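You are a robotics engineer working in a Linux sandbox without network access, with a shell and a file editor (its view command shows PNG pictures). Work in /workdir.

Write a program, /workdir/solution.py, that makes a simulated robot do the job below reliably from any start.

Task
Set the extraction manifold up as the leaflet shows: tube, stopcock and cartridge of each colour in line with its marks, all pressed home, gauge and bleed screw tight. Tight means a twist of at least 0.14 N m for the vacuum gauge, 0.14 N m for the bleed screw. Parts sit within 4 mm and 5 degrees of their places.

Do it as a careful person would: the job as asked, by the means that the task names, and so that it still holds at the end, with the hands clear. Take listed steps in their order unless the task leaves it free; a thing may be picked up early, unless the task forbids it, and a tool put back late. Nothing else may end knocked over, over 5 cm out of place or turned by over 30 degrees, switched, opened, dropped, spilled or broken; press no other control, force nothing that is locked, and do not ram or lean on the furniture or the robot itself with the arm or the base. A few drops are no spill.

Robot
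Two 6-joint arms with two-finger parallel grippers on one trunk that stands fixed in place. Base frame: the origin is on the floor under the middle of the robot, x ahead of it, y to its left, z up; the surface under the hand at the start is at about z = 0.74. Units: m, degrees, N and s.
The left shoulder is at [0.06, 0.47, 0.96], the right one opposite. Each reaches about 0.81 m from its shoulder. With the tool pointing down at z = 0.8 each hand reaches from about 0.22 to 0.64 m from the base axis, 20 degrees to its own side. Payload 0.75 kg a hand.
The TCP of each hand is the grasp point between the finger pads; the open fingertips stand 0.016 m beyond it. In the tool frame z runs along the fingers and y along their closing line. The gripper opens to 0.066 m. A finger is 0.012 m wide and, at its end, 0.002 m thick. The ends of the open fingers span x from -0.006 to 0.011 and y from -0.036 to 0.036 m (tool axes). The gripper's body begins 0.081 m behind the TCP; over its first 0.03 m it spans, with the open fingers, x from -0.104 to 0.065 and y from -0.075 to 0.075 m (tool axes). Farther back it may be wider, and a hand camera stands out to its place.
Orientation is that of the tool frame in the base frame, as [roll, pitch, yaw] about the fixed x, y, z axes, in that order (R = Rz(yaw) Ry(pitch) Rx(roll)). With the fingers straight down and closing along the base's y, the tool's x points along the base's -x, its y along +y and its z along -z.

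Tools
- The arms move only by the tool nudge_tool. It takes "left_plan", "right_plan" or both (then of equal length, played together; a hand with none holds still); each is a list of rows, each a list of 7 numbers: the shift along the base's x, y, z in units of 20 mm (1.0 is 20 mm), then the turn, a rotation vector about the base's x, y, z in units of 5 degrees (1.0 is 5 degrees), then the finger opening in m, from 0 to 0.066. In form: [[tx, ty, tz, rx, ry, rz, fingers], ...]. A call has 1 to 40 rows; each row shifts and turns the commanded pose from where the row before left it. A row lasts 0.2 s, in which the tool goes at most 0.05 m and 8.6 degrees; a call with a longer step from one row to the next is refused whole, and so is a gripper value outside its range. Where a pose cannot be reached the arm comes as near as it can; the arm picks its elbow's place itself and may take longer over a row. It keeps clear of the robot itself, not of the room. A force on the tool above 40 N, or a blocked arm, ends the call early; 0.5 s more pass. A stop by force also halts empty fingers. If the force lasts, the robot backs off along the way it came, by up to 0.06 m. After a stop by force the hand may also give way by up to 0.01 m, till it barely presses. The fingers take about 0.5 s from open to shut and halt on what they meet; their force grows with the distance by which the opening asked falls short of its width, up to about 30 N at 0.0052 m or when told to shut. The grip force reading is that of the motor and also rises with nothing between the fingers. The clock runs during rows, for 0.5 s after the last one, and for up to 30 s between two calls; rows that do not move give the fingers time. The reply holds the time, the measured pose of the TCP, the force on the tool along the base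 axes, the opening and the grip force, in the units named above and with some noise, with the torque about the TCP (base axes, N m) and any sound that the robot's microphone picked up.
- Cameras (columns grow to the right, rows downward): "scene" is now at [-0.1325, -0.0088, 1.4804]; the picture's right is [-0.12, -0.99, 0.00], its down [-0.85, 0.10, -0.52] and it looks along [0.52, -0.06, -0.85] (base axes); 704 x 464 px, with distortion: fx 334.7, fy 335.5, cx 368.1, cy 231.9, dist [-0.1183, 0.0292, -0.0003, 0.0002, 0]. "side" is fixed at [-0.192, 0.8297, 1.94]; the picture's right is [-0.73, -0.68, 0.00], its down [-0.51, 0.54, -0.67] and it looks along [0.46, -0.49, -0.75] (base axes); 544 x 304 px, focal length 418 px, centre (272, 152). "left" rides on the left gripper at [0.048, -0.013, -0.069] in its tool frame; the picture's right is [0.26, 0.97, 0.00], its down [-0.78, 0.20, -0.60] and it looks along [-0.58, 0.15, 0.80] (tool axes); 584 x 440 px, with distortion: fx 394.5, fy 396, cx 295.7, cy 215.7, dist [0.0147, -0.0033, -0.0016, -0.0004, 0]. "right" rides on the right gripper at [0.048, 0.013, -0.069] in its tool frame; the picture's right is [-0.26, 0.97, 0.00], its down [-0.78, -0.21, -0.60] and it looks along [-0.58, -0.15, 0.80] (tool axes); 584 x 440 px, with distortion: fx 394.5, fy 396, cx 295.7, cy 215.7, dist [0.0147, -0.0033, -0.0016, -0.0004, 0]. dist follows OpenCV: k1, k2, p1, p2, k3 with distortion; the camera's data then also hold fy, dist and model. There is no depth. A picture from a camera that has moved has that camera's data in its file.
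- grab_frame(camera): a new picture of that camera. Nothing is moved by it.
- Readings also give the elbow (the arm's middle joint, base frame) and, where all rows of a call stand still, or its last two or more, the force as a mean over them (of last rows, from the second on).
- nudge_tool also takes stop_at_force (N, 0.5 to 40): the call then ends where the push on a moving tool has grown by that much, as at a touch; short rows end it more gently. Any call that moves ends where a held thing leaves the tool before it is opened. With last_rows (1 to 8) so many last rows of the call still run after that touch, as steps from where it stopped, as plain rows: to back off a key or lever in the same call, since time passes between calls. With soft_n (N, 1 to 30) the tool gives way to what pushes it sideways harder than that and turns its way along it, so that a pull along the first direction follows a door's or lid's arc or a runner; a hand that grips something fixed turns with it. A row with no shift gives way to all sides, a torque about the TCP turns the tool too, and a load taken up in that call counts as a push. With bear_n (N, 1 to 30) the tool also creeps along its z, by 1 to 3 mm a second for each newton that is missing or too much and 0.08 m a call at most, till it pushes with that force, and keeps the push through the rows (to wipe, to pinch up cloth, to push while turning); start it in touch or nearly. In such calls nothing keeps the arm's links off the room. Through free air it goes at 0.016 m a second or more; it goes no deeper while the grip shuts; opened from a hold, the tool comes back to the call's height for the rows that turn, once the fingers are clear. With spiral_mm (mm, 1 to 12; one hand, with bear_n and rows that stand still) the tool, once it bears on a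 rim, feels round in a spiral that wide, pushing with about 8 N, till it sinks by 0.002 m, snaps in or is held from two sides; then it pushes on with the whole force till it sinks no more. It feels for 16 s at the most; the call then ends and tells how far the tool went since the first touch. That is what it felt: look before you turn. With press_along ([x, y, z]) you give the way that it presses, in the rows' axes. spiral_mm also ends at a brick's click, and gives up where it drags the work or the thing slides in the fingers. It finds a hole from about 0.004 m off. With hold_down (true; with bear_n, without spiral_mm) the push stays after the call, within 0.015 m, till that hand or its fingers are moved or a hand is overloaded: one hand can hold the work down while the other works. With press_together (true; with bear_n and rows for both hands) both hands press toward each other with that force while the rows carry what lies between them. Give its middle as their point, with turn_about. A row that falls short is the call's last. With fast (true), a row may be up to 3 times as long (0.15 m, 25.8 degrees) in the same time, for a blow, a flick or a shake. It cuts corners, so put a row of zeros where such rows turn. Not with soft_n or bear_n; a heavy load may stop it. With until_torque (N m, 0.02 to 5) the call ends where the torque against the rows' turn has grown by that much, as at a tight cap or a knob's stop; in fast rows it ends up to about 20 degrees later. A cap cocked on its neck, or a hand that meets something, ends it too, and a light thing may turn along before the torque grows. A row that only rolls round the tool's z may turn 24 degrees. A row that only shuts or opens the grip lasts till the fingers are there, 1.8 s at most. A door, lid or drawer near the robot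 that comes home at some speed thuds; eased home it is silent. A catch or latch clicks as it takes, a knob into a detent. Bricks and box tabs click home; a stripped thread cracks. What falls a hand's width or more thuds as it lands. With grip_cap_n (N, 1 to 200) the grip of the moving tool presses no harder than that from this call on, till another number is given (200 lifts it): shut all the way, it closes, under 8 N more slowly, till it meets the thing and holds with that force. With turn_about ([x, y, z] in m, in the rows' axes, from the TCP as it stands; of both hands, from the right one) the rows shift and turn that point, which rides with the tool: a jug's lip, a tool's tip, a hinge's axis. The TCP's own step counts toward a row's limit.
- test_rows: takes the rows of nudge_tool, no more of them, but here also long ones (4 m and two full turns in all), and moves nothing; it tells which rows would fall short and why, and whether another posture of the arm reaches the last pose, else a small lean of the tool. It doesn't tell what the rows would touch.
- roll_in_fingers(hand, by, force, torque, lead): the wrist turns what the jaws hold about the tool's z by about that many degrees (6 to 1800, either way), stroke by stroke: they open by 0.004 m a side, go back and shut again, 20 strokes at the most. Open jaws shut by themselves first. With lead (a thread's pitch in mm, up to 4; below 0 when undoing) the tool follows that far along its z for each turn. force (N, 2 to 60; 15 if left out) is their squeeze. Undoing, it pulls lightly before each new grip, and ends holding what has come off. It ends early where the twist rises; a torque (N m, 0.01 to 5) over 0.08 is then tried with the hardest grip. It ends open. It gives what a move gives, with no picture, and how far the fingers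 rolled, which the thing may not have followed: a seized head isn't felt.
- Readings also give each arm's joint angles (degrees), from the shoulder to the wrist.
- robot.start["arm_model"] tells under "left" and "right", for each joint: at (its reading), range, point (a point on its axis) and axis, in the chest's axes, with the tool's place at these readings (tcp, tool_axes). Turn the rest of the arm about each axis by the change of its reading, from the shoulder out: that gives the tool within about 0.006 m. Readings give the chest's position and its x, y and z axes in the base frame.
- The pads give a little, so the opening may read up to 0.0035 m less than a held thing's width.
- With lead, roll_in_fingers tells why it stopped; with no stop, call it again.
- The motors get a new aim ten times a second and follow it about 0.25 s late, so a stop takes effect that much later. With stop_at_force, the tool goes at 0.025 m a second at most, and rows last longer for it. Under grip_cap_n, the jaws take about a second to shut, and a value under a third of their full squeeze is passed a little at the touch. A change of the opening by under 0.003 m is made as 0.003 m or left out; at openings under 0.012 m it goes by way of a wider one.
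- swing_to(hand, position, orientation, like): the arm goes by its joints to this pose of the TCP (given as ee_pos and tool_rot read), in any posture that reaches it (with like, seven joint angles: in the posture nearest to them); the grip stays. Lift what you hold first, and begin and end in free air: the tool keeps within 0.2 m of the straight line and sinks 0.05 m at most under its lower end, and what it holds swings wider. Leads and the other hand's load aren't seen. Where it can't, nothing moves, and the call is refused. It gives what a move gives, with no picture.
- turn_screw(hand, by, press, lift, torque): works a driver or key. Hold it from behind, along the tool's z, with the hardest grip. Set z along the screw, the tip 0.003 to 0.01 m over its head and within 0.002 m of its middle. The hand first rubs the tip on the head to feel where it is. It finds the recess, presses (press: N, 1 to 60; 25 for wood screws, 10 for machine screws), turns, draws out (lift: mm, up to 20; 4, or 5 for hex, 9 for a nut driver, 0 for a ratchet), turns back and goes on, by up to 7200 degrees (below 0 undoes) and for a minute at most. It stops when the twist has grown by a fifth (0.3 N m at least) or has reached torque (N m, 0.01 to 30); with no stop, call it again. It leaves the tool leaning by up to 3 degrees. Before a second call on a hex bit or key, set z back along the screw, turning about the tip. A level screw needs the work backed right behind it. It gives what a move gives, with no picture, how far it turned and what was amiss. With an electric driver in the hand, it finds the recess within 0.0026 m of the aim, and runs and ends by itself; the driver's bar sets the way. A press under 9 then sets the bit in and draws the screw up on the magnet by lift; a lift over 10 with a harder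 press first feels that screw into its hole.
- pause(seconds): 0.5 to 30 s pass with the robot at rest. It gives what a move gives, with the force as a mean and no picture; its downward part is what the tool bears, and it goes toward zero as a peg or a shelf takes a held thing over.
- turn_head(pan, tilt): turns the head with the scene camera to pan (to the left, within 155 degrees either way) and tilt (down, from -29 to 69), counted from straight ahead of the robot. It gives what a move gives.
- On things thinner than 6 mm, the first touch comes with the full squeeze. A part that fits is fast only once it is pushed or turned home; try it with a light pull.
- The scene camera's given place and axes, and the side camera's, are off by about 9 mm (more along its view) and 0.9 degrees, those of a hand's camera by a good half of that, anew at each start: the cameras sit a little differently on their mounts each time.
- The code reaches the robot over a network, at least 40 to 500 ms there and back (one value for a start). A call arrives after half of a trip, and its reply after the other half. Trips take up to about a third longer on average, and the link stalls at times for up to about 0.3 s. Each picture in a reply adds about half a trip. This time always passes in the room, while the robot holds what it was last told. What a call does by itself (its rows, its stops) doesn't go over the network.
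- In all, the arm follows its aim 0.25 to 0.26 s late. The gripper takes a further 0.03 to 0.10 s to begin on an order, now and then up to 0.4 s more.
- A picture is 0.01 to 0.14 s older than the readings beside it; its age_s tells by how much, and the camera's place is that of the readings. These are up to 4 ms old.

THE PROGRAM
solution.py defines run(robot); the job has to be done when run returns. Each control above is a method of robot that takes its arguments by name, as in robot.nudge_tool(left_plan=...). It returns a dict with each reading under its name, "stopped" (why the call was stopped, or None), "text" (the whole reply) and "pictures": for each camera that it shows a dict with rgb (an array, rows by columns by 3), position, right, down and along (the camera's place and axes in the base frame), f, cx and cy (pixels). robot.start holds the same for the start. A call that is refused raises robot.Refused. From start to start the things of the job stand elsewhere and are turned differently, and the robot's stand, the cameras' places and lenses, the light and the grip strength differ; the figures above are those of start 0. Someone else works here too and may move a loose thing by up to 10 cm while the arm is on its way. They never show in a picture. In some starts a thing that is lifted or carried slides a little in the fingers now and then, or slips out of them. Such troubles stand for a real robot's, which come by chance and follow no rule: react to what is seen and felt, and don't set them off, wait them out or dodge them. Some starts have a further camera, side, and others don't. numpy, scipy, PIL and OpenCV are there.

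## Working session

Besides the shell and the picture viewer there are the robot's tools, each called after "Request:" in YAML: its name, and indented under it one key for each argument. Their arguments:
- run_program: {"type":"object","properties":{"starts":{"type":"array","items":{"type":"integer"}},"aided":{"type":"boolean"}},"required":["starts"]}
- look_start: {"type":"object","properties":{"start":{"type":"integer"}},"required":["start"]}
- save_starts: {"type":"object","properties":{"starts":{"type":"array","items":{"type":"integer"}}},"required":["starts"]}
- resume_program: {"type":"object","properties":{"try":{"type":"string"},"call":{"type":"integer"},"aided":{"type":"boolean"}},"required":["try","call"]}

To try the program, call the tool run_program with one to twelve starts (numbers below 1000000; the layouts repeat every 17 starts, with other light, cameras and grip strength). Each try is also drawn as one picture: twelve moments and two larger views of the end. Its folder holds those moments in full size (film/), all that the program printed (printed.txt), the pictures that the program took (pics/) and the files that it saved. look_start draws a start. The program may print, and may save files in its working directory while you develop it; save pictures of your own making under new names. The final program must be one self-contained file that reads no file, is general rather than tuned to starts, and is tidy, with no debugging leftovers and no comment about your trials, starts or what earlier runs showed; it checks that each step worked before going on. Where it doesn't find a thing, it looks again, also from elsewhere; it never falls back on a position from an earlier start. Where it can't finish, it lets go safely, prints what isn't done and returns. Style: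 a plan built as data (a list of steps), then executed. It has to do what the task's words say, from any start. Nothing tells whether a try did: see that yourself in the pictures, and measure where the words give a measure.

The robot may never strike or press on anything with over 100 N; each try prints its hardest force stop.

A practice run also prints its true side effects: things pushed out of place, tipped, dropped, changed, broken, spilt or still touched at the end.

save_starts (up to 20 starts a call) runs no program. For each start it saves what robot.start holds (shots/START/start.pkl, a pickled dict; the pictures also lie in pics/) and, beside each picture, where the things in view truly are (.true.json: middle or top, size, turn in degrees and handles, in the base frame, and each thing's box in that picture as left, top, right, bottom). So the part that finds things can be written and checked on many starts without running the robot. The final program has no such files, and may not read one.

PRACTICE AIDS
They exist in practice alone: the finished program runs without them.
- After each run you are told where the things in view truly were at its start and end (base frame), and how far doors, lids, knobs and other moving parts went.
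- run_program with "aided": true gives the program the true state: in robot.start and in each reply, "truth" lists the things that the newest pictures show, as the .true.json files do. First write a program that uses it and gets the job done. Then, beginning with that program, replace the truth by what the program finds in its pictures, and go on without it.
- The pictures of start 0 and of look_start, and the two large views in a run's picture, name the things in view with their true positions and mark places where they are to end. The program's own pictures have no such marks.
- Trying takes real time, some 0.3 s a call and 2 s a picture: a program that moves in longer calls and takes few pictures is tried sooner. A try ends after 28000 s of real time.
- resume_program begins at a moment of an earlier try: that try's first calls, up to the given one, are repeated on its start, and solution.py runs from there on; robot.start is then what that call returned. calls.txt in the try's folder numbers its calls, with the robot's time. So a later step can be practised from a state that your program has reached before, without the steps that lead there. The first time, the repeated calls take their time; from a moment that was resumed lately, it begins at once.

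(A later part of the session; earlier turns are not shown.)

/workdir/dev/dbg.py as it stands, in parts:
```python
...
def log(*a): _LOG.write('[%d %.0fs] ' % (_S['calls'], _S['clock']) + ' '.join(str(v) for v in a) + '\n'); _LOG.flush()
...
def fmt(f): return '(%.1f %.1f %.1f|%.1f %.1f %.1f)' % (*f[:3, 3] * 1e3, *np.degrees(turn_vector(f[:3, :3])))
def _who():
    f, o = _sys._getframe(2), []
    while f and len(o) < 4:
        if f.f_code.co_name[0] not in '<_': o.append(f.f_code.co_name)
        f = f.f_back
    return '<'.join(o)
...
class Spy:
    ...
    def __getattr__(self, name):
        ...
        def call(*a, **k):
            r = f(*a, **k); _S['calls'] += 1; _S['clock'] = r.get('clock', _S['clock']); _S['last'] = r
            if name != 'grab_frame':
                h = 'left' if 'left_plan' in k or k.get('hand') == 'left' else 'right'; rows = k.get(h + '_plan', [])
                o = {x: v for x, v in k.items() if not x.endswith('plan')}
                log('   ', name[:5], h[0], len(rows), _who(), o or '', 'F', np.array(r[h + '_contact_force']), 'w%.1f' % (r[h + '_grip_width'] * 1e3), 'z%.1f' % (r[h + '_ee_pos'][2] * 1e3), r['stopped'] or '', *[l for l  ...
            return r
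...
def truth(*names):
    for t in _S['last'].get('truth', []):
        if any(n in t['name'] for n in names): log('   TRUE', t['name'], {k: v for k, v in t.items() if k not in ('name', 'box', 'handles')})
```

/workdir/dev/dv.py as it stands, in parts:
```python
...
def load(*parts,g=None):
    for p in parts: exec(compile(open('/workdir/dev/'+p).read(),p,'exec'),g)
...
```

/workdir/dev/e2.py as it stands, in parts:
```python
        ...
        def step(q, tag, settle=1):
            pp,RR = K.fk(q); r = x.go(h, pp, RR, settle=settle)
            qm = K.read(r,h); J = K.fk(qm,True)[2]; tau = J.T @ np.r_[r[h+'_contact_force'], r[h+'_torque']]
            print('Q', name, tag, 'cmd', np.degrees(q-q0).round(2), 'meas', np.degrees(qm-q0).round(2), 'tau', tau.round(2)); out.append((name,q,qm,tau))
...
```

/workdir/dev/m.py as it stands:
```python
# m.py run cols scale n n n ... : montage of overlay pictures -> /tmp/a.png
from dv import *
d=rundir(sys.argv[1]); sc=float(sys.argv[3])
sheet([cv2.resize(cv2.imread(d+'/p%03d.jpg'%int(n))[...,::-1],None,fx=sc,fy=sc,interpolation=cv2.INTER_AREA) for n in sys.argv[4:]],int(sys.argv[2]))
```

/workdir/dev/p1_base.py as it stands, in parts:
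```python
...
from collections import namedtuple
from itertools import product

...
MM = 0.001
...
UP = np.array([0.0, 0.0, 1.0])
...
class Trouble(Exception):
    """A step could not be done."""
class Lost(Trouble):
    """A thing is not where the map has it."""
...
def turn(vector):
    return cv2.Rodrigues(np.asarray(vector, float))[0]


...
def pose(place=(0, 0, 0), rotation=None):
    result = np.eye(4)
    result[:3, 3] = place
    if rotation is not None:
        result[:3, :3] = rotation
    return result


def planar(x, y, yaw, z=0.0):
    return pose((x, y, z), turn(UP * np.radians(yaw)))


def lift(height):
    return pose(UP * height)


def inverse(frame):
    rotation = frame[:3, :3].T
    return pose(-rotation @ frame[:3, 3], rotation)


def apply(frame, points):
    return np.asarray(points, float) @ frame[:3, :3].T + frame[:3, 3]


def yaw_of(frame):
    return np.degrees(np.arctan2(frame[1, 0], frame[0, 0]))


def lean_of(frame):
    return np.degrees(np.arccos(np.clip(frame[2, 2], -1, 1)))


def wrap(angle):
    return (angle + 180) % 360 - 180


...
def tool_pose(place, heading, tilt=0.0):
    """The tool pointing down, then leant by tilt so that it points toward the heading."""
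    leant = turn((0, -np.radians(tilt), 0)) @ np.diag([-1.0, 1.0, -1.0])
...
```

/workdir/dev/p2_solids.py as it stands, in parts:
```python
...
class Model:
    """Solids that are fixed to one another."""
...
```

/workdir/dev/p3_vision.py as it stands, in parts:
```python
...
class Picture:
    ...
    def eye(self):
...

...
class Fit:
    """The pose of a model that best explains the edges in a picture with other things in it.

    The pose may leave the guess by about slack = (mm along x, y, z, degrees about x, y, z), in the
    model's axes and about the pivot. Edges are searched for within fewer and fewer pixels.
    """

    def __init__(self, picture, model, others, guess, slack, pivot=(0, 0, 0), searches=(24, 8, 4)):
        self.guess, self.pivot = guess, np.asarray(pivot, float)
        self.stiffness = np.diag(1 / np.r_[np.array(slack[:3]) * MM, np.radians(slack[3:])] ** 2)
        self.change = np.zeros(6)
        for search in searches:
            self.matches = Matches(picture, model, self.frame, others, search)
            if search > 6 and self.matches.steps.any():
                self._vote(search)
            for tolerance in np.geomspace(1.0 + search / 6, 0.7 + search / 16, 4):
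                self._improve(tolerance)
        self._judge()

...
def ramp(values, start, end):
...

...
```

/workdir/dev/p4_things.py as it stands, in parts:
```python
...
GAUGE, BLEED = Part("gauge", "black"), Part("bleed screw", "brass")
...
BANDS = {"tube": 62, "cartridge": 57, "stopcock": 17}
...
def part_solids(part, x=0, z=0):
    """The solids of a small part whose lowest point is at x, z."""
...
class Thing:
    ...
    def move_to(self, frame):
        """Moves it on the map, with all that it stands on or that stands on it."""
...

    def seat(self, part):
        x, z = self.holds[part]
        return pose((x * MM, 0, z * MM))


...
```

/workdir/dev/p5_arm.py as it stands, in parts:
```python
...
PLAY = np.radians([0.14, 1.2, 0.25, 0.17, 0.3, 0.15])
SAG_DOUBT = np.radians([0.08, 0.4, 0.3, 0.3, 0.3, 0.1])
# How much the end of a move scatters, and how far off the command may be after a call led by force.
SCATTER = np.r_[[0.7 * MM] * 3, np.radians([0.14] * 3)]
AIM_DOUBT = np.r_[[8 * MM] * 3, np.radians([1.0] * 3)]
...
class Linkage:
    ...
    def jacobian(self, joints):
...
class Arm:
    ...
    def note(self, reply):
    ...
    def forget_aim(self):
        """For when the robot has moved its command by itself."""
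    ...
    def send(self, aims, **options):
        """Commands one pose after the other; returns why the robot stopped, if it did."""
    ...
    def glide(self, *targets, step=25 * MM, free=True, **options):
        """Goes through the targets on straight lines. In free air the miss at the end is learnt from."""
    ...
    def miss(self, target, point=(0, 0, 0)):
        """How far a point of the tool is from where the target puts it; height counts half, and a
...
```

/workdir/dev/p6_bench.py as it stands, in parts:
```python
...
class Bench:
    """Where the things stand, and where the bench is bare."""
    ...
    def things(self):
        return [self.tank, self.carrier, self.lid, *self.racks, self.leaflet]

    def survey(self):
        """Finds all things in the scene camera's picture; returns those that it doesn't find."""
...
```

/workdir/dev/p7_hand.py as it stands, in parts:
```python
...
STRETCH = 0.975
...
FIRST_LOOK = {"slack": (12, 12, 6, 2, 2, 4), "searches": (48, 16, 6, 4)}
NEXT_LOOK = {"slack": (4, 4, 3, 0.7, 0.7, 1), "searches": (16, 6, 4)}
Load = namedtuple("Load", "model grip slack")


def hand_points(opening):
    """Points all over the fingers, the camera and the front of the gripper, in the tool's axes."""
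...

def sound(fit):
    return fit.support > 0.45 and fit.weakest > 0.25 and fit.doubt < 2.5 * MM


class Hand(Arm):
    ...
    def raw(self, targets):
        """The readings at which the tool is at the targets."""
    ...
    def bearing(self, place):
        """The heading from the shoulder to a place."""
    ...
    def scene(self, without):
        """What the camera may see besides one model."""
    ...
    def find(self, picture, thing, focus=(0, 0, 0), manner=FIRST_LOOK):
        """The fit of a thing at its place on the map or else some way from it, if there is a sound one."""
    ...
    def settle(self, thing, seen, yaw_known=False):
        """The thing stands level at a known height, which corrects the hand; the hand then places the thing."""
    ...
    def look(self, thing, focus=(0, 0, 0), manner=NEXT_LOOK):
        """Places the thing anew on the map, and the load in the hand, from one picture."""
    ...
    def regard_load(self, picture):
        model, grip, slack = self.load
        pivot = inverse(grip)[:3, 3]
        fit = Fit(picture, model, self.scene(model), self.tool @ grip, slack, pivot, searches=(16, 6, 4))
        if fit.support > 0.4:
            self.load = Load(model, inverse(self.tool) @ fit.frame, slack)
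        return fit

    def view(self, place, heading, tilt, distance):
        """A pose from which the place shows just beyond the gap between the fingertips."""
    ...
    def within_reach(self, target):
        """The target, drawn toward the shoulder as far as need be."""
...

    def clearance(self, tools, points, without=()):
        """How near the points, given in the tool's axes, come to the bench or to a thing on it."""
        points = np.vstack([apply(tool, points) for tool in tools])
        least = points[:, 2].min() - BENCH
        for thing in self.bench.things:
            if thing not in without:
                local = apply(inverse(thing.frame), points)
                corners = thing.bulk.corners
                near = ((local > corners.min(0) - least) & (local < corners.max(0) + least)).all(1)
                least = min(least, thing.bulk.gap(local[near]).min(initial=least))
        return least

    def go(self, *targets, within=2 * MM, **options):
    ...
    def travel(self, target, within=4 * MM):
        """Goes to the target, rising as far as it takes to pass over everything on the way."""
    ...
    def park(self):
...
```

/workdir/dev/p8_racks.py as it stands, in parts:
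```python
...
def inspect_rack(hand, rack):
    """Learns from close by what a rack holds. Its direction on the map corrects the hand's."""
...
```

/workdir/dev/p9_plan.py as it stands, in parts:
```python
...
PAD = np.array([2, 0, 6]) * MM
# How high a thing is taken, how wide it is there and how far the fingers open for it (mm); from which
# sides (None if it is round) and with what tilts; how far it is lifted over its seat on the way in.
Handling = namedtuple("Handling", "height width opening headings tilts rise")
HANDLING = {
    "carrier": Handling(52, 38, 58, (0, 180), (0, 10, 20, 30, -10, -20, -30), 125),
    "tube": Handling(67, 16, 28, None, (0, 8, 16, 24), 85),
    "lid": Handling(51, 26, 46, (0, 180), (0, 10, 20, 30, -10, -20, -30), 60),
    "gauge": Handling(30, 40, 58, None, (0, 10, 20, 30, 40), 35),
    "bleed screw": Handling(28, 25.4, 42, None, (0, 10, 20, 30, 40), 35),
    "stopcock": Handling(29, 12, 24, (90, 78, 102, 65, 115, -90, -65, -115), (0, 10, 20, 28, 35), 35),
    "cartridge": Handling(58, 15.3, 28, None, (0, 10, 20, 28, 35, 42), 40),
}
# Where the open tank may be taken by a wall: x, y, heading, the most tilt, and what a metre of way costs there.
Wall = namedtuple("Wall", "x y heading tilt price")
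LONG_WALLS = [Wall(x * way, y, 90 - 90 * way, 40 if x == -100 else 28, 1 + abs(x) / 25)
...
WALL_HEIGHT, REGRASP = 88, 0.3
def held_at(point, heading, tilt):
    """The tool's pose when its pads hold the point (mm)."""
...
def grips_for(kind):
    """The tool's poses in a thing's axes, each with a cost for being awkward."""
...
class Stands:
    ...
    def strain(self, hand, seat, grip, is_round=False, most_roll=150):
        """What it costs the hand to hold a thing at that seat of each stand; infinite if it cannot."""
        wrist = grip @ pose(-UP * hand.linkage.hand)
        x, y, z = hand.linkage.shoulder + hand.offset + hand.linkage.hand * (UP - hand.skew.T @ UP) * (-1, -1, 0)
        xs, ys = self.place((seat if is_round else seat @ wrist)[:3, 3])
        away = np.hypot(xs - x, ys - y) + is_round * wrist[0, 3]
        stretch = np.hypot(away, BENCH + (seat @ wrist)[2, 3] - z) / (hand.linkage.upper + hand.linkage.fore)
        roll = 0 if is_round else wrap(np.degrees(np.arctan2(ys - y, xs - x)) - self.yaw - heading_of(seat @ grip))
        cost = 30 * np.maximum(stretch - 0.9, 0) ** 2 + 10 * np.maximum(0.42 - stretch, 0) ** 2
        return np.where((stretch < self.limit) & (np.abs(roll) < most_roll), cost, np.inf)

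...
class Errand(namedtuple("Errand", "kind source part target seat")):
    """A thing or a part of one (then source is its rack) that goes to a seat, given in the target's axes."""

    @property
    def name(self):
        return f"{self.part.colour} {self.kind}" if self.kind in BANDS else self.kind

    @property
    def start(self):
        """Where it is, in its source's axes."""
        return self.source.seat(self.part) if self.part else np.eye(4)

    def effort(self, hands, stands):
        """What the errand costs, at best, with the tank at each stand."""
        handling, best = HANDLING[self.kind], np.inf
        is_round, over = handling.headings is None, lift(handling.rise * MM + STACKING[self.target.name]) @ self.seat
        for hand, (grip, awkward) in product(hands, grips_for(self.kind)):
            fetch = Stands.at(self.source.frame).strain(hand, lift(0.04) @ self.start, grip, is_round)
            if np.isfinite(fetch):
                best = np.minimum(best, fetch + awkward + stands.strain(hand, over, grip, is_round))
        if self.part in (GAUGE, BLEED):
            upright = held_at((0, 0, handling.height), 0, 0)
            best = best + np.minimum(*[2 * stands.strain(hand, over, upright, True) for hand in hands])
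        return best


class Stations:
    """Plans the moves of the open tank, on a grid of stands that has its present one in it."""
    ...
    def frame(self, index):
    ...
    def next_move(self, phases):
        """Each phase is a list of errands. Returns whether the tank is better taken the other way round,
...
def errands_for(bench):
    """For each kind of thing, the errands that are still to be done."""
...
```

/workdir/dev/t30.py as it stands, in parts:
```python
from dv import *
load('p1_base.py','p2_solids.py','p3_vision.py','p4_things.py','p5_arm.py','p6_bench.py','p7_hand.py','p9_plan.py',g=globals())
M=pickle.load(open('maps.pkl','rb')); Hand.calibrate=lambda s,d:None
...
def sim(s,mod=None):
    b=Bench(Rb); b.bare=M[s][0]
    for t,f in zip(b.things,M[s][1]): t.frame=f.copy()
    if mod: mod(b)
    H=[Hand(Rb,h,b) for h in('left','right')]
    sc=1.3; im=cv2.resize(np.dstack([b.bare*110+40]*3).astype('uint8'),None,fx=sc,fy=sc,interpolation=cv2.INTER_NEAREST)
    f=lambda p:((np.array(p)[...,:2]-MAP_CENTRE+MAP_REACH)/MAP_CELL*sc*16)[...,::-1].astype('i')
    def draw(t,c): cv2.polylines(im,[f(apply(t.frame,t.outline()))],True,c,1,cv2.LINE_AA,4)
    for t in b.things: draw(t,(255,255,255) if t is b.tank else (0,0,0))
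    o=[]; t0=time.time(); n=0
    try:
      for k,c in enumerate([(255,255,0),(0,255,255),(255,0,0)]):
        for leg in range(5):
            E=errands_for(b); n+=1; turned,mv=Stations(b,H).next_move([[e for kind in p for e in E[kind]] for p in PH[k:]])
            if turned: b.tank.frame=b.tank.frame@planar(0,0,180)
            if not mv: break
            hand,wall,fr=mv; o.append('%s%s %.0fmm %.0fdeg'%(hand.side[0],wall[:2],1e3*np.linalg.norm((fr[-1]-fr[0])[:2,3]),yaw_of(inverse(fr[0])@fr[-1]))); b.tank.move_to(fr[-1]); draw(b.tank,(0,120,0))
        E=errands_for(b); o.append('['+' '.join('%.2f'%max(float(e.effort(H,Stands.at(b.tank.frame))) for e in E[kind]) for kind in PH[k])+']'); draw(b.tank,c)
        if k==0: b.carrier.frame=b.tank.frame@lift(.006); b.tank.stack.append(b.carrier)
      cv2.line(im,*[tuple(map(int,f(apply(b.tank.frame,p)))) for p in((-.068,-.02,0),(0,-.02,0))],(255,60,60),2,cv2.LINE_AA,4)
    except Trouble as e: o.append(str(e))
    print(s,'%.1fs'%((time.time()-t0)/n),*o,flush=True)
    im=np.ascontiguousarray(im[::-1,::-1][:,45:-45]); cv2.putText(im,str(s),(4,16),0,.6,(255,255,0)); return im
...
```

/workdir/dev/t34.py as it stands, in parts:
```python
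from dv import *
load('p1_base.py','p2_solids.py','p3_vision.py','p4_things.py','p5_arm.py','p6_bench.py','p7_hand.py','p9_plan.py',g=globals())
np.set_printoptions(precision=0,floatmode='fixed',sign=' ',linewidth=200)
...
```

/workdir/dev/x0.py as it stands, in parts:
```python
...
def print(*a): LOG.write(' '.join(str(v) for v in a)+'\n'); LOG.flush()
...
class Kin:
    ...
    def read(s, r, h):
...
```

```bash
cd /workdir/dev; python - <<'E'
import re
def sub(fn,a,b,n=1):
    s=open(fn).read(); assert a in s,(fn,a); open(fn,'w').write(s.replace(a,b) if n==0 else s.replace(a,b,n))
sub('p3_vision.py','''    The pose may leave the guess by about slack = (mm along x, y, z, degrees about x, y, z), in the
    model's axes and about the pivot. Edges are searched for within fewer and fewer pixels.
    """

    def __init__(self, picture, model, others, guess, slack, pivot=(0, 0, 0), searches=(24, 8, 4)):
        self.guess, self.pivot = guess, np.asarray(pivot, float)
        self.stiffness = np.diag(1 / np.r_[np.array(slack[:3]) * MM, np.radians(slack[3:])] ** 2)
''','''    The pose may leave the guess by about slack = (mm along x, y, z, degrees about x, y, z), about the
    pivot and in the given axes of the model. Edges are searched for within fewer and fewer pixels.
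    """

    def __init__(self, picture, model, others, guess, slack, pivot=(0, 0, 0), searches=(24, 8, 4), axes=np.eye(3)):
        self.guess, self.pivot = guess, np.asarray(pivot, float)
        root = np.kron(np.eye(2), axes) / np.r_[np.array(slack[:3]) * MM, np.radians(slack[3:])]
        self.stiffness = root @ root.T
''')
sub('p5_arm.py','''SAG_DOUBT = np.radians([0.08, 0.4, 0.3, 0.3, 0.3, 0.1])
''','''SAG_DOUBT = np.radians([0.08, 0.4, 0.3, 0.3, 0.3, 0.1])
STIFFNESS = np.degrees([3.3, 3.3, 4.9, 2.0, 2.0, 2.0])
''')
s=open('p5_arm.py').read().rstrip('\n')+'''

    def press(self, *forces):
        """Leans straight down with one force after the other, until something snaps home; tells if it did."""
        rest, give = self.linkage.joints(self.aim), -self.linkage.jacobian(self.joints)[2] / STIFFNESS
        for last, force in zip((0, *forces), forces):
            ramp_up = np.interp(range(1, 6), (0, 3), (last, force))
            stopped = self.send([self.linkage.tool(rest + give * share) for share in ramp_up])
            snapped = "snap" in self.reply["text"]
            if stopped or snapped:
                break
        self.glide(self.reading, free=False)
        return snapped
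'''
open('p5_arm.py','w').write(s)
sub('p6_bench.py','''        return [self.tank, self.carrier, self.lid, *self.racks, self.leaflet]
''','''        """All that is not in a hand."""
        return [t for t in (self.tank, self.carrier, self.lid, *self.racks, self.leaflet) if t.frame is not None]
''')
sub('p7_hand.py','''Load = namedtuple("Load", "model grip slack")
''','''Load = namedtuple("Load", "model grip taken")
''')
sub('p7_hand.py','''        model, grip, slack = self.load
        pivot = inverse(grip)[:3, 3]
        fit = Fit(picture, model, self.scene(model), self.tool @ grip, slack, pivot, searches=(16, 6, 4))
        if fit.support > 0.4:
            self.load = Load(model, inverse(self.tool) @ fit.frame, slack)
        return fit
''','''        """Sees how the load sits now; it can only slide and turn in the plane of the pads."""
        model, grip, taken = self.load
        tool = inverse(taken)
        fits = []
        for slack, searches in (((2, 1.2, 2, 1.2, 3, 2), (16, 6, 4)), ((5, 1.2, 8, 1.2, 10, 6), (56, 16, 6, 4))):
            fits.append(Fit(picture, model, self.scene(model), self.tool @ taken, slack, tool[:3, 3], searches, tool[:3, :3]))
            if fits[-1].weakest > 0.4:
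                break
        fit = max(fits, key=lambda f: f.support)
        if fit.support > 0.35:
            grip = inverse(self.tool) @ fit.frame
            self.load = Load(model, grip, taken if fit is fits[0] else grip)
        return fit
''')
sub('p7_hand.py','''    def clearance(self, tools''','''    def strain(self, target):
        """What it costs the arm to be at the target; infinite if it cannot."""
        joints, stretch = self.linkage.joints(self.raw(target)), self.stretch(target)
        low, high = self.linkage.limits.T
        if stretch > STRETCH + 0.01 or joints[4] < np.radians(25) or min(*(joints - low), *(high - joints)) < np.radians(8):
            return np.inf
        return stretch_cost(stretch) + 0.03 * joints[5] ** 2

    def clearance(self, tools''')
sub('p7_hand.py','''def sound(fit):''','''def stretch_cost(stretch):
    return 30 * np.maximum(stretch - 0.9, 0) ** 2 + 10 * np.maximum(0.42 - stretch, 0) ** 2


def sound(fit):''')
sub('p9_plan.py','''        cost = 30 * np.maximum(stretch - 0.9, 0) ** 2 + 10 * np.maximum(0.42 - stretch, 0) ** 2
        return np.where((stretch < self.limit) & (np.abs(roll) < most_roll), cost, np.inf)''','''        return np.where((stretch < self.limit) & (np.abs(roll) < most_roll), stretch_cost(stretch), np.inf)''')
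s=open('p9_plan.py').read()
a,b=s.index('# How high a thing is taken'),s.index('# Where the open tank')
s=s[:a]+'''# How high a thing is taken, how wide it is there and how far the fingers open for it (mm); from which
# sides (None if it is round) and with what tilts; how high over its seat it meets the mouth (mm).
Handling = namedtuple("Handling", "height width opening headings tilts entry")
HANDLING = {
    "carrier": Handling(54, 38, 56, (0, 180), (0, 8, 16, 24, -8, -16, -24), 89),
    "tube": Handling(67, 16, 25, None, (0, 8, 16, 24), 48),
    "lid": Handling(51, 26, 44, (0, 180), (0, 10, 20, 30, -10, -20, -30), 27),
    "gauge": Handling(30, 40, 54, None, (0, 10, 20, 30, 40), 8),
    "bleed screw": Handling(28, 25.4, 40, None, (0, 10, 20, 30, 40), 8),
    "stopcock": Handling(29, 12, 23, (90, 78, 102, 65, 115, -90, -65, -115), (0, 10, 20, 28, 35), 8),
    "cartridge": Handling(58, 15.3, 26, None, (0, 10, 20, 28, 35, 42), 8),
}
HOVER = 30 * MM
'''+s[b:]
s=s.replace("lift(handling.rise * MM + STACKING","lift(handling.entry * MM + HOVER + STACKING")
open('p9_plan.py','w').write(s)
E
python - <<'E'
import pickle,numpy as np
s=pickle.load(open('/workdir/shots/0/start.pkl','rb')); print(s['arm_model']['left']['range'])
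E
grep -n "snap" /workdir/runs/014_start0/log.txt | cut -c1-420
```

```text
[[-175.0, 175.0], [-104.0, 70.0], [0.0, 0.0], [2.0, 178.0], [-175.0, 175.0], [-105.0, 126.0], [-175.0, 175.0]]
59:[26 41s]     nudge r 10 send<run {'bear_n': 28, 'press_along': [0, 0, -1]} F [-1.5 -0.5  2.7] w10.6 z806.2 stopped in row 10 (right hand): the force on the tool passed its limit at 40 N (the readings are from after the stop); the commanded pose is now the measured one heard: snap stops so far: 1, the hardest at 40 N stopped in row 10 (right hand): the force on the tool passed its limit at 40 N (the readings are fr
114:[51 75s]     nudge r 3 send<run {'bear_n': 28, 'press_along': [0, 0, -1], 'spiral_mm': 4} F [-0.9  0.5  4. ] w10.6 z806.0 stopped in row 3 (right hand): it sank and bears again, or is held from two sides; the commanded pose is now the measured one the right tool went since the first touch: [0.0046, 0.0006, -0.0148] heard: snap stops so far: 1, the hardest at 40 N stopped in row 3 (right hand): it sank and bears a
172:[76 108s]     nudge r 10 send<run {'bear_n': 28, 'press_along': [0, 0, -1]} F [-7.5 -1.7 39.1] w10.6 z805.3  heard: snap stops so far: 1, the hardest at 40 N
```

```bash
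cd /workdir/dev; cat > p10_fitter.py <<'E'
# ----------------------------------------------------------------------------------------------
# Fetching and fitting
# ----------------------------------------------------------------------------------------------

# One way to do an errand: the thing's pose in its source's and its target's axes, and the tool's in its own.
Choice = namedtuple("Choice", "cost hand errand start seat grip")
PRESSES = (6, 11, 16, 20, 24, 28, 32)
# How the carrier and the lid are threaded into the tank, one corner first and then along its walls: how far
# that corner keeps from the end and from the side and how high it is over the rim (mm), then roll and pitch.
THREADING = ((6, 5, 12, 12, 3.5), (6, 5, -8, 12, 3.5), (-2, 5, -8, 12, 3.5), (-1, 5, -8, 12, 0),
             (-1, -2, -8, 12, 0), (0, -1, -10, 0, 0), (0, 0, -16, 0, 0))
CARRIER_DROP = 20 * MM


def threading(ends, sides):
    """The poses of the carrier or lid on its way in, about the pose in which it meets the rim."""
    corner = np.array([132.5 * ends, 31.5 * sides, 0]) * MM
    return [pose(corner + np.array([-ends * x, -sides * y, z]) * MM,
                 turn(np.radians([-sides * roll, ends * pitch, 0]))) @ pose(-corner) for x, y, z, roll, pitch in THREADING]


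class Fitter(Hand):
    """A hand that takes things from their places and fits them."""

    def best_turn(self, errand, thing, place, grip, rise):
        """What it costs to hold the errand's thing at a place on another, and that place turned as is best."""
        handling, points = HANDLING[errand.kind], hand_points(HANDLING[errand.kind].opening * MM)
        best = (np.inf, place)
        for angle in (0,) if handling.headings else range(0, 360, 15):
            turned = place @ planar(0, 0, angle)
            tool = thing.frame @ turned @ grip
            cost = max(self.strain(tool), self.strain(lift(rise) @ tool))
            if cost < best[0] and errand.part:
                cost += 0.6 * ramp(self.clearance([tool, lift(0.02) @ tool], points), 6 * MM, -2 * MM) ** 2
            best = min(best, (cost, turned), key=lambda option: option[0])
        return best

    def choose(self, errand):
        """The best way for this hand to do an errand."""
        choices, start = [], errand.start
        with errand.source.lacking(errand.part):
            for grip, awkward in grips_for(errand.kind):
                fetch, turned = self.best_turn(errand, errand.source, start, grip, 0.04)
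                fit, seat = self.best_turn(errand, errand.target, errand.seat, grip, errand.entry + HOVER / 2)
                choices.append(Choice(awkward + fetch + fit, self, errand, turned, seat, grip))
        return min(choices, key=lambda choice: choice.cost)

    def approach(self, thing, goal, focus, heights, point):
        """Comes down toward the pose goal() by the given heights over it, with a look at the thing from each."""
        self.travel(self.within_reach(lift(heights[0]) @ goal()))
        self.look(thing, focus, FIRST_LOOK)
        for height, within in zip(heights[1:], (4 * MM, 1.3 * MM)):
            for attempt in range(5):
                self.go(lift(height) @ goal(), within=within, step=10 * MM, point=point)
                self.look(thing, focus)
                if self.miss(self.raw(lift(height) @ goal()), point) < within * (1 + 0.3 * attempt):
                    break
            else:
                raise Trouble(f"the {self.side} hand does not get into line with the {thing.name}")

    def close_on(self, name, width):
        self.grip(0)
        if abs(self.width + 1.5 * MM - width * MM) > 3 * MM:
            raise Trouble(f"the {name} is not between the fingers")

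    def rise(self, height=0.05):
        self.go(self.within_reach(lift(height) @ self.tool), step=10 * MM, within=12 * MM)

    def fetch(self, choice):
        errand, source, handling = choice.errand, choice.errand.source, HANDLING[choice.errand.kind]
        focus = apply(choice.start @ choice.grip, PAD)
        self.opening = handling.opening * MM
        self.approach(source, lambda: source.frame @ choice.start @ choice.grip, focus, (0.065, 0.035, 0), PAD)
        grip = inverse(source.frame @ choice.start) @ self.tool
        self.close_on(errand.name, handling.width)
        if errand.part:
            model = Model(part_solids(errand.part))
            del source.holds[errand.part]
        else:
            model, source.frame = source.model, None
        self.load = Load(model, inverse(grip), inverse(grip))
        self.rise()
        self.regard_load(self.picture())

    def let_go(self, opening):
        self.grip(opening)
        self.load = None
        self.rise()

    def lower(self, target):
        """Goes gently down to a pose that something may keep it from; returns how far above it the tool stays."""
        self.glide(self.raw(target), step=5 * MM, free=False)
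        return self.tool[2, 3] - target[2, 3]

    def insert(self, choice):
        """Lowers the part in the hand into its hole, and presses it home if it is a push fit."""
        errand, target = choice.errand, choice.errand.target

        def goal():
            return target.frame @ choice.seat @ inverse(self.load.grip)

        mouth = choice.seat[:3, 3] + UP * errand.entry
        self.approach(target, goal, mouth, errand.entry + np.array([HOVER, 15 * MM, 4 * MM]), self.load.grip[:3, 3])
        def err(tag): log(tag, fmt(inverse(target.frame @ choice.seat) @ self.tool @ self.load.grip), 'grip', fmt(inverse(self.load.grip))); truth(errand.name.replace(' tube', ' collection'), target.name)
        err('over')
        self.lower(lift(max(errand.entry - 12 * MM, 0)) @ goal())
        self.look(target, mouth); err('in')
        if errand.kind == "tube":
            self.lower(goal())
        elif errand.kind in BANDS:
            log('SNAP', self.press(*PRESSES))
        else:
            self.press(4)
        self.look(target, mouth); err('home')
        target.holds[errand.part] = tuple(choice.seat[[0, 2], 3] / MM)
        self.let_go(HANDLING[errand.kind].opening * MM)
        self.check_part(target, errand.part)
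        truth(errand.name.replace(' tube', ' collection'), target.name)

    def check_part(self, thing, part):
        picture, seat = self.picture(), thing.seat(part)
        with thing.lacking(part):
            fit = self.find(picture, thing, seat[:3, 3], NEXT_LOOK)
            if not fit:
                raise Lost(thing)
            self.settle(thing, fit.frame)
            picture.frame = self.tool @ self.mount
            fit = Fit(picture, Model(part_solids(part)), self.scene(None), thing.frame @ seat, (1, 1, 6, 2, 2, 8), searches=(32, 12, 6, 4))
        log('CHECK', part, fmt(inverse(thing.frame @ seat) @ fit.frame))

    def tighten(self, lid, part):
        errand = Errand(part.kind, lid, part, lid, lid.seat(part))
        handling = HANDLING[part.kind]
        grip = tool_pose(UP * (handling.height + 4) * MM, 0)
        with lid.lacking(part):
            cost, seat = self.best_turn(errand, lid, errand.seat, grip, 0.02)
        self.opening = handling.opening * MM
        self.approach(lid, lambda: lid.frame @ seat @ grip, apply(seat, UP * 0.03), (0.06, 0.03, 0), PAD)
        for _ in range(3):
            reply = self.note(self.robot.roll_in_fingers(hand=self.side, by=1440, force=20, torque=0.25, lead=1.5))
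            self.forget_aim()
            self.check_part(lid, part)
            break
        self.opening = handling.opening * MM
        self.rise()
        self.check_part(lid, part)

    def put_in_tank(self, choice):
        """Sets the carrier or the lid in the hand into the tank."""
        errand, thing, tank = choice.errand, choice.errand.source, choice.errand.target
        marker = tank.stack[-1]

        def at(change):
            return tank.frame @ lift(errand.entry) @ choice.seat @ change @ inverse(self.load.grip)

        for aside in sorted((-0.075, 0.075), key=lambda y: -self.stretch(at(pose((0, y, 0))))):
            self.travel(self.within_reach(at(pose((0, aside, 0.035)))))
            self.look(marker, manner=FIRST_LOOK)
            if marker is not tank: self.find(self.picture(), tank, manner=NEXT_LOOK)
            log('tank', fmt(tank.frame), 'grip', fmt(inverse(self.load.grip))); truth('tank', thing.name)
        way = min((threading(*corner) for corner in product((1, -1), repeat=2)), key=lambda way: self.stretch(at(way[0])))
        self.go(at(lift(0.015) @ way[0]), step=15 * MM, within=4 * MM)
        self.go(at(way[0]), step=8 * MM, within=1.5 * MM)
        self.picture(); truth('tank', thing.name)
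        self.glide(*self.raw([at(step) for step in way[1:]]), step=4 * MM, free=False)
        self.regard_load(self.picture()); truth('tank', thing.name)
        self.lower(at(lift((CARRIER_DROP if errand.kind == "carrier" else 0) - errand.entry)))
        self.regard_load(self.picture()); truth('tank', thing.name)
        if errand.kind == "lid":
            self.press(6, 12)
        thing.frame, thing.stack = tank.frame @ choice.seat, tank.stack
        tank.stack.append(thing)
        self.let_go(self.width + 6 * MM)
        self.look(thing, manner=FIRST_LOOK); truth('tank', thing.name)

    def inspect(self, thing):
        """Places a thing anew on the map, from a view of all of it."""
        for swing, tilt, distance in ((0, 30, 0.3), (25, 20, 0.33), (-25, 35, 0.33)):
            place = thing.frame[:3, 3] + UP * 0.04
            facing = self.bearing(place) + wrap(2 * (yaw_of(thing.frame) + 90 - self.bearing(place))) / 4
            self.travel(self.view(place, facing + swing, tilt, distance), within=10 * MM)
            fit = self.find(self.picture(), thing)
            if fit:
                return self.settle(thing, fit.frame)
        raise Lost(thing)

    def shift_tank(self, tank, wall, frames):
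        """Takes the open tank by a wall and carries it, just off the bench, through the frames."""
        frames = [tank.frame] + frames[1:]
        grips = [held_at((wall.x, wall.y, WALL_HEIGHT), wall.heading, tilt) for tilt in np.linspace(0, wall.tilt, 5)]
        grip = min(grips, key=lambda grip: 0.1 * (1 + grip[2, 2]) / 0.25 + max(
            stretch_cost(self.stretch(lift(0.02) @ frame @ grip)) for frame in frames))
        self.opening = 26 * MM
        self.travel(self.within_reach(lift(0.06) @ tank.frame @ grip))
        self.look(tank.stack[-1], manner=FIRST_LOOK); truth('tank')
        self.go(lift(0.025) @ tank.frame @ grip, step=10 * MM, within=3 * MM)
        self.go(tank.frame @ grip, step=10 * MM)
        self.close_on("tank's wall", 6.5)
        self.glide(*self.raw([lift(0.02) @ frame @ grip for frame in frames]), step=10 * MM, free=False)
        log('carried', fmt(inverse(frames[-1] @ grip) @ self.tool)); self.picture(); truth('tank')
        self.lower(frames[-1] @ grip)
        self.glide(self.reading, free=False)
        tank.move_to(self.tool @ inverse(grip))
        self.let_go(22 * MM)
        log('goal', fmt(frames[-1]))
        self.inspect(tank.stack[-1]); log('tank', fmt(tank.frame)); truth('tank')
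E
cat > p11_crew.py <<'E'
# ----------------------------------------------------------------------------------------------
# The job
# ----------------------------------------------------------------------------------------------

PHASES = (("carrier",), ("tube",), ("lid", "gauge", "bleed screw", "stopcock", "cartridge"))


class Crew:
    """Both hands, of which one works while the other is parked."""

    def __init__(self, robot):
        self.robot, self.bench = robot, Bench(robot)
        self.hands = [Fitter(robot, side, self.bench) for side in ("left", "right")]
        self.working = None

    def engage(self, hand):
        if self.working not in (None, hand):
            self.working.park()
        self.working = hand
        return hand

    def nearest(self, thing):
        return self.engage(min(self.hands, key=lambda hand: hand.stretch(tool_pose(thing.frame[:3, 3], 0))))

    def find_things(self):
        bench = self.bench
        for hand in self.hands:
            hand.park()
        self.robot.turn_head(pan=0, tilt=45)
        bench.survey()
        for thing in sorted([*bench.racks, bench.lid, bench.carrier, bench.tank], key=lambda t: t.frame[1, 3]):
            if thing in bench.racks:
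                inspect_rack(self.nearest(thing), thing)
            else:
                self.nearest(thing).inspect(thing)
        for t in bench.things: log(t.name, fmt(t.frame))

    def bring_tank(self, first):
        """Moves the tank to where the hands reach it for a phase, and for as many as can be of those after it."""
        tank = self.bench.tank
        for _ in range(8):
            errands = errands_for(self.bench)
            phases = [[errand for kind in phase for errand in errands[kind]] for phase in PHASES[first:]]
            turned, move = Stations(self.bench, self.hands).next_move(phases)
            if turned:
                tank.frame = tank.frame @ planar(0, 0, 180)
            if not move:
                return
            hand, wall, frames = move
            log('MOVE', hand.side, wall, fmt(frames[0]), fmt(frames[-1]))
            self.engage(hand).shift_tank(tank, wall, frames)
        raise Trouble("the tank does not get to where the hands reach it")

    def fit(self, kind):
        """Fetches and fits all things of a kind, those for the far seats first."""
        while errands_for(self.bench)[kind]:
            checkpoint(self)
            errands = errands_for(self.bench)[kind]
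            shoulder = self.hands[int(errands[0].source.frame[1, 3] < 0)].linkage.shoulder
            errand = max(errands, key=lambda e: np.linalg.norm((e.target.frame @ e.seat)[:3, 3] - shoulder))
            choice = min((hand.choose(errand) for hand in self.hands), key=lambda choice: choice.cost)
            log('=====', errand.name, choice.hand.side, 'cost %.2f' % choice.cost, 'tilt %.0f' % (180 - lean_of(choice.grip)), 'turns %.0f %.0f' % (yaw_of(choice.start), yaw_of(choice.seat)))
            if not np.isfinite(choice.cost):
                raise Trouble(f"no hand reaches both the {errand.name} and its seat")
            hand = self.engage(choice.hand)
            hand.fetch(choice)
            if errand.part:
                hand.insert(choice)
            else:
                hand.put_in_tank(choice)

    def tighten(self, part):
        lid = self.bench.lid
        place = tool_pose(apply(lid.frame @ lid.seat(part), UP * 0.03), 0)
        self.engage(min(self.hands, key=lambda hand: hand.stretch(place))).tighten(lid, part)

    def finish(self):
        self.engage(None)


PLAN = [
    ("find the things", Crew.find_things),
    ("bring the tank within reach for the carrier", Crew.bring_tank, 0),
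    ("set the carrier into the tank", Crew.fit, "carrier"),
    ("bring the tank within reach for the tubes", Crew.bring_tank, 1),
    ("put the tubes into the carrier", Crew.fit, "tube"),
    ("bring the tank within reach for the lid and its parts", Crew.bring_tank, 2),
    ("put the lid on", Crew.fit, "lid"),
    ("set the gauge into its thread", Crew.fit, "gauge"),
    ("tighten the gauge", Crew.tighten, GAUGE),
    ("set the bleed screw into its thread", Crew.fit, "bleed screw"),
    ("tighten the bleed screw", Crew.tighten, BLEED),
    ("press the stopcocks home", Crew.fit, "stopcock"),
    ("press the cartridges home", Crew.fit, "cartridge"),
    ("take the hands away", Crew.finish),
]
E
cat > drun.py <<'E'
class _P(_pk.Pickler):
    def persistent_id(self, o):
        if isinstance(o, Spy): return 'robot'
        if isinstance(o, type) and globals().get(o.__name__) is o: return o.__name__
def checkpoint(crew):
    _P(open('ck%d.pkl' % _S['calls'], 'wb')).dump((crew, dict(_S, last={})))
    log('CK', _S['calls'], 'step', _S['step'])
def run(robot):
    robot = Spy(robot); first = 0
    if RESUME:
        class U(_pk.Unpickler):
            def persistent_load(self, p): return robot if p == 'robot' else globals()[p]
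        crew, s = U(open(RESUME, 'rb')).load(); _S.update(s); first = s['step']
    else: crew = Crew(robot)
    for i, (words, step, *args) in list(enumerate(PLAN))[first:LAST]:
        _S['step'] = i; log('######', i, words); checkpoint(crew)
        step(crew, *args)
E
cat > b.sh <<'E'
#!/bin/bash
# b.sh [last step] [run call] -> dev solution.py
cd /workdir/dev; R=None; [ -n "$2" ] && R="'$(ls -d /workdir/runs/$2*/ | tail -1)ck$3.pkl'"
echo "RESUME, LAST = $R, ${1:-99}" > /tmp/cfg.py
./mk.sh p1_base.py p2_solids.py p3_vision.py p4_things.py p5_arm.py p6_bench.py p7_hand.py p8_racks.py p9_plan.py p10_fitter.py p11_crew.py dbg.py /tmp/cfg.py drun.py
E
chmod +x b.sh; cat > ed.py <<'E'
def sub(fn,a,b,n=1):
    s=open('/workdir/dev/'+fn).read(); assert a in s,(fn,a); open('/workdir/dev/'+fn,'w').write(s.replace(a,b) if n==0 else s.replace(a,b,n))
def cut(fn,a,b,new):
    s=open('/workdir/dev/'+fn).read(); i=s.index(a); j=s.index(b,i) if b else len(s); open('/workdir/dev/'+fn,'w').write(s[:i]+new+s[j:])
E
python - <<'E'
from ed import *
sub('p1_base.py','from itertools import product','from contextlib import contextmanager\nfrom itertools import product')
sub('p4_things.py','''    def seat(self, part):''','''    @contextmanager
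    def lacking(self, part):
        """Leaves one part out for a while."""
        holds, self.holds = self.holds, {other: seat for other, seat in self.holds.items() if other != part}
        try:
            yield
        finally:
            self.holds = holds

    def seat(self, part):''')
sub('p9_plan.py','''    def effort(self''','''    @property
    def entry(self):
        return HANDLING[self.kind].entry * MM

    def effort(self''')
sub('p9_plan.py','lift(handling.entry * MM + HOVER','lift(self.entry + HOVER')
sub('p9_plan.py','''        """Where it is, in its source's axes."""
''','''        """Where it is, in its source's axes."""
''')
cut('dbg.py',"                log('   ', name[:5]","            return r","""                extra = [l[:150] for l in dict.fromkeys(r['text'].split('\\n')) if not l.startswith(('left_', 'right_', 'clock', 'chest', 'head', 'left joints', 'right joints', 'stops so far'))]
                log('   ', name[:5], h[0], len(rows), _who(), o or '', 'F', np.array(r[h + '_contact_force']), 'w%.1f' % (r[h + '_grip_width'] * 1e3), 'z%.1f' % (r[h + '_ee_pos'][2] * 1e3), *extra)
""")
sub('dbg.py',"{k: v for k, v in t.items() if k not in ('name', 'box', 'handles')}","*[t.get(k) for k in ('centre', 'yaw', 'tilt', 'foot_top_z')]")
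sub('dbg.py',"f.f_code.co_name[0] not in '<_'","f.f_code.co_name[0] not in '<_' and f.f_code.co_name not in ('send', 'glide', 'reach', 'run')")
E
./b.sh 5; python t30.py 0 2>&1 | tail -20
```

```text
Traceback (most recent call last):
  File "/workdir/dev/t30.py", line 38, in <module>
    k=int(sys.argv[1]); sheet([sim(s,shove(s+100*k) if k else None) for s in range(17)],5)
                               ~~~^^^^^^^^^^^^^^^^^^^^^^^^^^^^^^^^^
  File "/workdir/dev/t30.py", line 19, in sim
    E=errands_for(b); n+=1; turned,mv=Stations(b,H).next_move([[e for kind in p for e in E[kind]] for p in PH[k:]])
                                      ~~~~~~~~^^^^^
  File "p9_plan.py", line 121, in __init__
    (x, y), yaw = bench.tank.frame[:2, 3], yaw_of(bench.tank.frame)
                  ~~~~~~~~~~~~~~~~^^^^^^^
TypeError: 'NoneType' object is not subscriptable
```

```bash
cd /workdir/dev; sed -i 's/for t,f in zip(b.things,M\[s\]\[1\])/for t,f in zip([b.tank,b.carrier,b.lid,*b.racks,b.leaflet],M[s][1])/' t30.py; python t30.py 0 2>&1 | tail -20
```

```text
0 0.3s r(0, 36) 72mm 10deg [0.05] [0.12] [0.01 0.10 0.04 0.09 0.18]
1 0.3s there is no way to bring the tank within reach
2 0.3s r(0, 36) 128mm 70deg [0.01] [0.04] [0.00 0.08 0.00 0.06 0.07]
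3 0.2s [0.02] [0.05] l(0, -36) 80mm -70deg [0.11 0.19 0.18 0.14 0.20]
4 0.4s r(0, 36) 179mm 0deg [0.03] [0.11] [0.00 0.04 0.00 0.02 0.12]
5 0.3s r(0, -36) 161mm 90deg [0.01] [0.05] [0.08 0.22 0.08 0.18 0.07]
6 0.3s r(0, -36) 126mm 20deg [0.02] [0.07] [0.01 0.11 0.00 0.09 0.11]
7 0.3s l(0, -36) 63mm -10deg [0.09] l(0, -36) 82mm -30deg [0.06] [0.04 0.17 0.04 0.15 0.12]
8 0.3s there is no way to bring the tank within reach
9 0.3s r(0, -36) 82mm 60deg [0.02] [0.10] [0.03 0.04 0.00 0.04 0.12]
10 0.3s [0.05] r(0, -36) 113mm -30deg [0.20] [0.00 0.01 0.03 0.01 0.20]
11 0.3s l(0, 36) 20mm -90deg [0.04] [0.07] [0.04 0.15 0.04 0.12 0.13]
12 0.2s l(0, -36) 80mm 50deg [0.01] [0.06] l(0, 36) 28mm -10deg [0.13 0.17 0.12 0.13 0.09]
13 0.3s l(0, 36) 100mm -90deg [0.03] [0.06] [0.05 0.21 0.01 0.19 0.10]
14 0.3s r(0, 36) 117mm 80deg [0.03] [0.07] [0.03 0.16 0.01 0.15 0.11]
15 0.3s r(0, -36) 228mm 40deg [0.02] [0.12] [0.06 0.08 0.03 0.05 0.12]
16 0.3s l(0, 36) 180mm -30deg [0.01] [0.06] [0.03 0.09 0.04 0.07 0.09]
```

Request:
run_program:
  starts: [0]
  aided: true

```text
start 0: the program crashed; ended at 114 s after 47 calls; force stops 0; side effects: wj tube carrier is still touched; picture: runs/019_start0/film.png
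truly, at the start (base frame, m): manifold tank middle [0.427, -0.066, 0.787], turned -105.0 degrees; tube carrier middle [0.434, 0.249, 0.782], turned -80.0 degrees; manifold lid middle [0.406, -0.397, 0.765], turned -91.0 degrees; red collection tube middle [0.573, 0.169, 0.781], turned -76.0 degrees; yellow collection tube middle [0.547, 0.277, 0.781], turned -76.0 degrees; green collection tube middle [0.582, 0.133, 0.781], turned -76.0 degrees; blue collection tube middle [0.556, 0.241, 0.781], turned -76.0 degrees; purple collection tube middle [0.565, 0.205, 0.781], turned -76.0 degrees; red stopcock middle [0.56, -0.278, 0.766], turned -90.0 degrees; red cartridge middle [0.666, 0.257, 0.781], turned -86.0 degrees; yellow stopcock middle [0.561, -0.315, 0.766], turned -90.0 degrees; yellow cartridge middle [0.673, 0.146, 0.781], turned -86.0 degrees; green stopcock middle [0.56, -0.204, 0.766], turned -90.0 degrees; green cartridge middle [0.668, 0.22, 0.781], turned -86.0 degrees; blue stopcock middle [0.561, -0.352, 0.766], turned -90.0 degrees; blue cartridge middle [0.664, 0.293, 0.781], turned -86.0 degrees
truly, at the end (base frame, m): manifold tank middle [0.384, -0.02, 0.787], turned -84.0 degrees; tube carrier middle [0.447, 0.001, 0.909], turned -85.0 degrees; manifold lid middle [0.406, -0.397, 0.765], turned -91.0 degrees; red collection tube middle [0.573, 0.169, 0.781], turned -76.0 degrees; yellow collection tube middle [0.547, 0.277, 0.781], turned -76.0 degrees; green collection tube middle [0.582, 0.133, 0.781], turned -76.0 degrees; blue collection tube middle [0.556, 0.241, 0.781], turned -76.0 degrees; purple collection tube middle [0.565, 0.205, 0.781], turned -76.0 degrees; red stopcock middle [0.56, -0.278, 0.766], turned -90.0 degrees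; red cartridge middle [0.666, 0.257, 0.781], turned -86.0 degrees; yellow stopcock middle [0.561, -0.315, 0.766], turned -90.0 degrees; yellow cartridge middle [0.673, 0.146, 0.781], turned -86.0 degrees; green stopcock middle [0.56, -0.204, 0.766], turned -90.0 degrees; green cartridge middle [0.668, 0.22, 0.781], turned -86.0 degrees; blue stopcock middle [0.561, -0.352, 0.766], turned -90.0 degrees; blue cartridge middle [0.664, 0.293, 0.781], turned -86.0 degrees
Traceback (most recent call last):
  File "solution.py", line 1784, in run
    step(crew, *args)
    ~~~~^^^^^^^^^^^^^
  File "solution.py", line 1682, in fit
    hand.put_in_tank(choice)
    ~~~~~~~~~~~~~~~~^^^^^^^^
  File "solution.py", line 1562, in put_in_tank
    self.look(marker, manner=FIRST_LOOK)
    ~~~~~~~~~^^^^^^^^^^^^^^^^^^^^^^^^^^^
  File "solution.py", line 1071, in look
    raise Lost(thing)
<run_path>.Lost: the tank was not found
```

```bash
cd /workdir/dev; cat > l.sh <<'E'
#!/bin/bash
# l.sh run [from-regex] [n lines] [filter-out]
f=$(ls -d /workdir/runs/$1*/ | tail -1)log.txt
sed -n "/${2:-.}/,\$p" $f | grep -vE "${4:-miss|read_rack}" | head -${3:-60} | sed -E 's/ +/ /g; s/\[ /[/g; s/ [0-9]+s\]/]/' | cut -c1-${W:-210}
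E
chmod +x l.sh; ./l.sh 019 'tank (' 90
```

```text
[19] tank (423.2 -64.5 740.0|-0.0 -0.0 -105.9)
[19] carrier (433.8 243.2 740.0|0.0 0.0 -80.2)
[19] lid (405.9 -379.2 740.0|0.0 0.0 -88.6)
[19] tube rack (565.0 200.1 740.0|0.0 0.0 -77.0)
[19] cartridge rack (667.5 216.3 740.0|0.0 0.0 -87.0)
[19] stopcock rack (563.0 -275.6 740.0|-0.0 -0.0 -91.0)
[19] screw rack (652.9 -331.7 740.0|-0.0 -0.0 -108.0)
[19] leaflet (824.0 -150.0 740.0|-0.0 -0.0 -96.0)
[19] ###### 1 bring the tank within reach for the carrier
[19] CK 19 step 1
[19] MOVE right Wall(x=0, y=36, heading=180, tilt=28, price=1.0) (423.2 -64.5 740.0|-0.0 -0.0 -105.9) (383.2 -4.5 740.0|0.0 0.0 -85.9)
[20] nudge l 17 go<travel<park<engage F [-4. -1.3 -2.2] w66.0 z1032.5
[21] nudge r 30 go<travel<shift_tank<bring_tank F [2.2 1.8 4.4] w26.0 z888.2
[22] fit p10 find<look<shift_tank<bring_tank s0.75 w0.40 d2.04 n162 ch [-8.5 3.9 0.8] [0.4 0. -0.9]
[22] TRUE manifold tank [0.427, -0.066, 0.787] -105.0 0 [0.74, 0.835]
[23] nudge r 6 go<shift_tank<bring_tank F [-1.7 -2.3 2.8] w26.0 z855.6
[24] nudge r 5 go<shift_tank<bring_tank F [2.3 1.1 3.6] w26.0 z833.5
[25] nudge r 1 grip<close_on<shift_tank<bring_tank F [-3.5 -3.3 8.2] w5.8 z832.4
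[26] nudge r 25 shift_tank<bring_tank F [-12. -13.1 -10.3] w6.0 z834.5
[26] carried (4.8 4.1 -3.6|-1.0 1.6 -0.2)
[27] TRUE manifold tank [0.382, -0.021, 0.788] -84.0 1 [0.74, 0.837]
[28] nudge r 4 lower<shift_tank<bring_tank F [-11.3 -14.2 7.2] w5.8 z832.5
[29] nudge r 3 shift_tank<bring_tank F [5.8 6.4 5. ] w5.8 z832.5
[30] nudge r 1 grip<let_go<shift_tank<bring_tank F [-0.8 -2.3 0.2] w21.8 z832.4
[31] nudge r 8 go<rise<let_go<shift_tank F [-0.8 -0.3 -5.4] w21.8 z872.1
[31] goal (383.2 -4.5 740.0|0.0 0.0 -85.9)
[32] nudge r 21 go<travel<inspect<shift_tank F [3.1 8.6 -2.8] w21.8 z937.7
[33] fit p11 find<inspect<shift_tank<bring_tank s0.84 w0.68 d0.51 n439 ch [6.2 -2.9 0.2] [-0. 0.4 0.6]
[33] tank (380.3 -18.3 740.0|0.0 0.0 -85.0)
[33] TRUE manifold tank [0.384, -0.02, 0.787] -84.0 0 [0.74, 0.835]
[33] ###### 2 set the carrier into the tank
[33] CK 33 step 2
[33] CK 33 step 2
[33] ===== carrier left cost 0.09 tilt 16 turns 0 0
[34] nudge r 28 go<travel<park<engage F [-5.8 0.7 -5.7] w21.8 z1029.3
[35] nudge l 28 go<travel<approach<fetch F [0.9 -0.2 4.7] w56.0 z861.9
[36] fit p12 find<look<approach<fetch s0.94 w0.84 d1.01 n236 ch [-2.4 -0.1 -2.2] [-0.2 -0.6 -0.3]
[37] nudge l 5 go<approach<fetch<fit F [0.7 -0.9 4. ] w56.0 z834.2
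[38] fit p13 find<look<approach<fetch s0.94 w0.72 d0.53 n279 ch [-0. 0.1 0.3] [0. 0. -0.2]
[39] nudge l 6 go<approach<fetch<fit F [2.1 -0.9 3.8] w56.0 z798.6
[40] nudge l 3 go<approach<fetch<fit F [-6.9 2.5 2.5] w56.0 z798.1
[41] fit p14 find<look<approach<fetch s0.89 w0.64 d0.30 n342 ch [0.5 -0.3 -0.2] [-0.1 -0. -0.1]
[42] nudge l 1 grip<close_on<fetch<fit F [-6.7 2.4 2.9] w37.2 z798.2
[43] nudge l 8 go<rise<fetch<fit F [-0.4 0.1 -7. ] w37.2 z840.6
[44] fit p15 regard_load<fetch<fit s0.87 w0.60 d0.32 n327 ch [0.2 0.4 -0.1] [0.2 -0.3 0.1]
[45] nudge l 19 go<travel<put_in_tank<fit F [-10. 11.5 -3.2] w37.2 z923.7
[46] nudge l 3 go<travel<put_in_tank<fit F [-0.2 1.4 -4. ] w37.2 z926.2
[47] fit p16 regard_load<look<put_in_tank<fit s0.85 w0.59 d0.33 n304 ch [0.1 0.4 -0.1] [0.2 -0.3 0.1]
[47] fit p16 find<look<put_in_tank<fit s0.61 w0.21 d8.10 n61 ch [4.1 3.6 1.1] [0.3 -0.2 0.5]
[47] fit p16 find<look<put_in_tank<fit s0.07 w0.01 d13.10 n67 ch [-0.3 15. -0.5] [-0.7 -0. 1.3]
[47] fit p16 find<look<put_in_tank<fit s0.04 w0.02 d13.14 n70 ch [0. 13.8 -0.6] [-0.5 0. -0.5]
[47] fit p16 find<look<put_in_tank<fit s0.43 w0.03 d11.99 n60 ch [0.8 -16.2 2. ] [0.3 0.4 3. ]
```

```bash
cd /workdir/dev; python m.py 019 2 1 10 11 14 16; ls ../runs/019_start0/pics | tail -4
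```

```text
058_left.json
058_left.png
062_left.json
062_left.png
```

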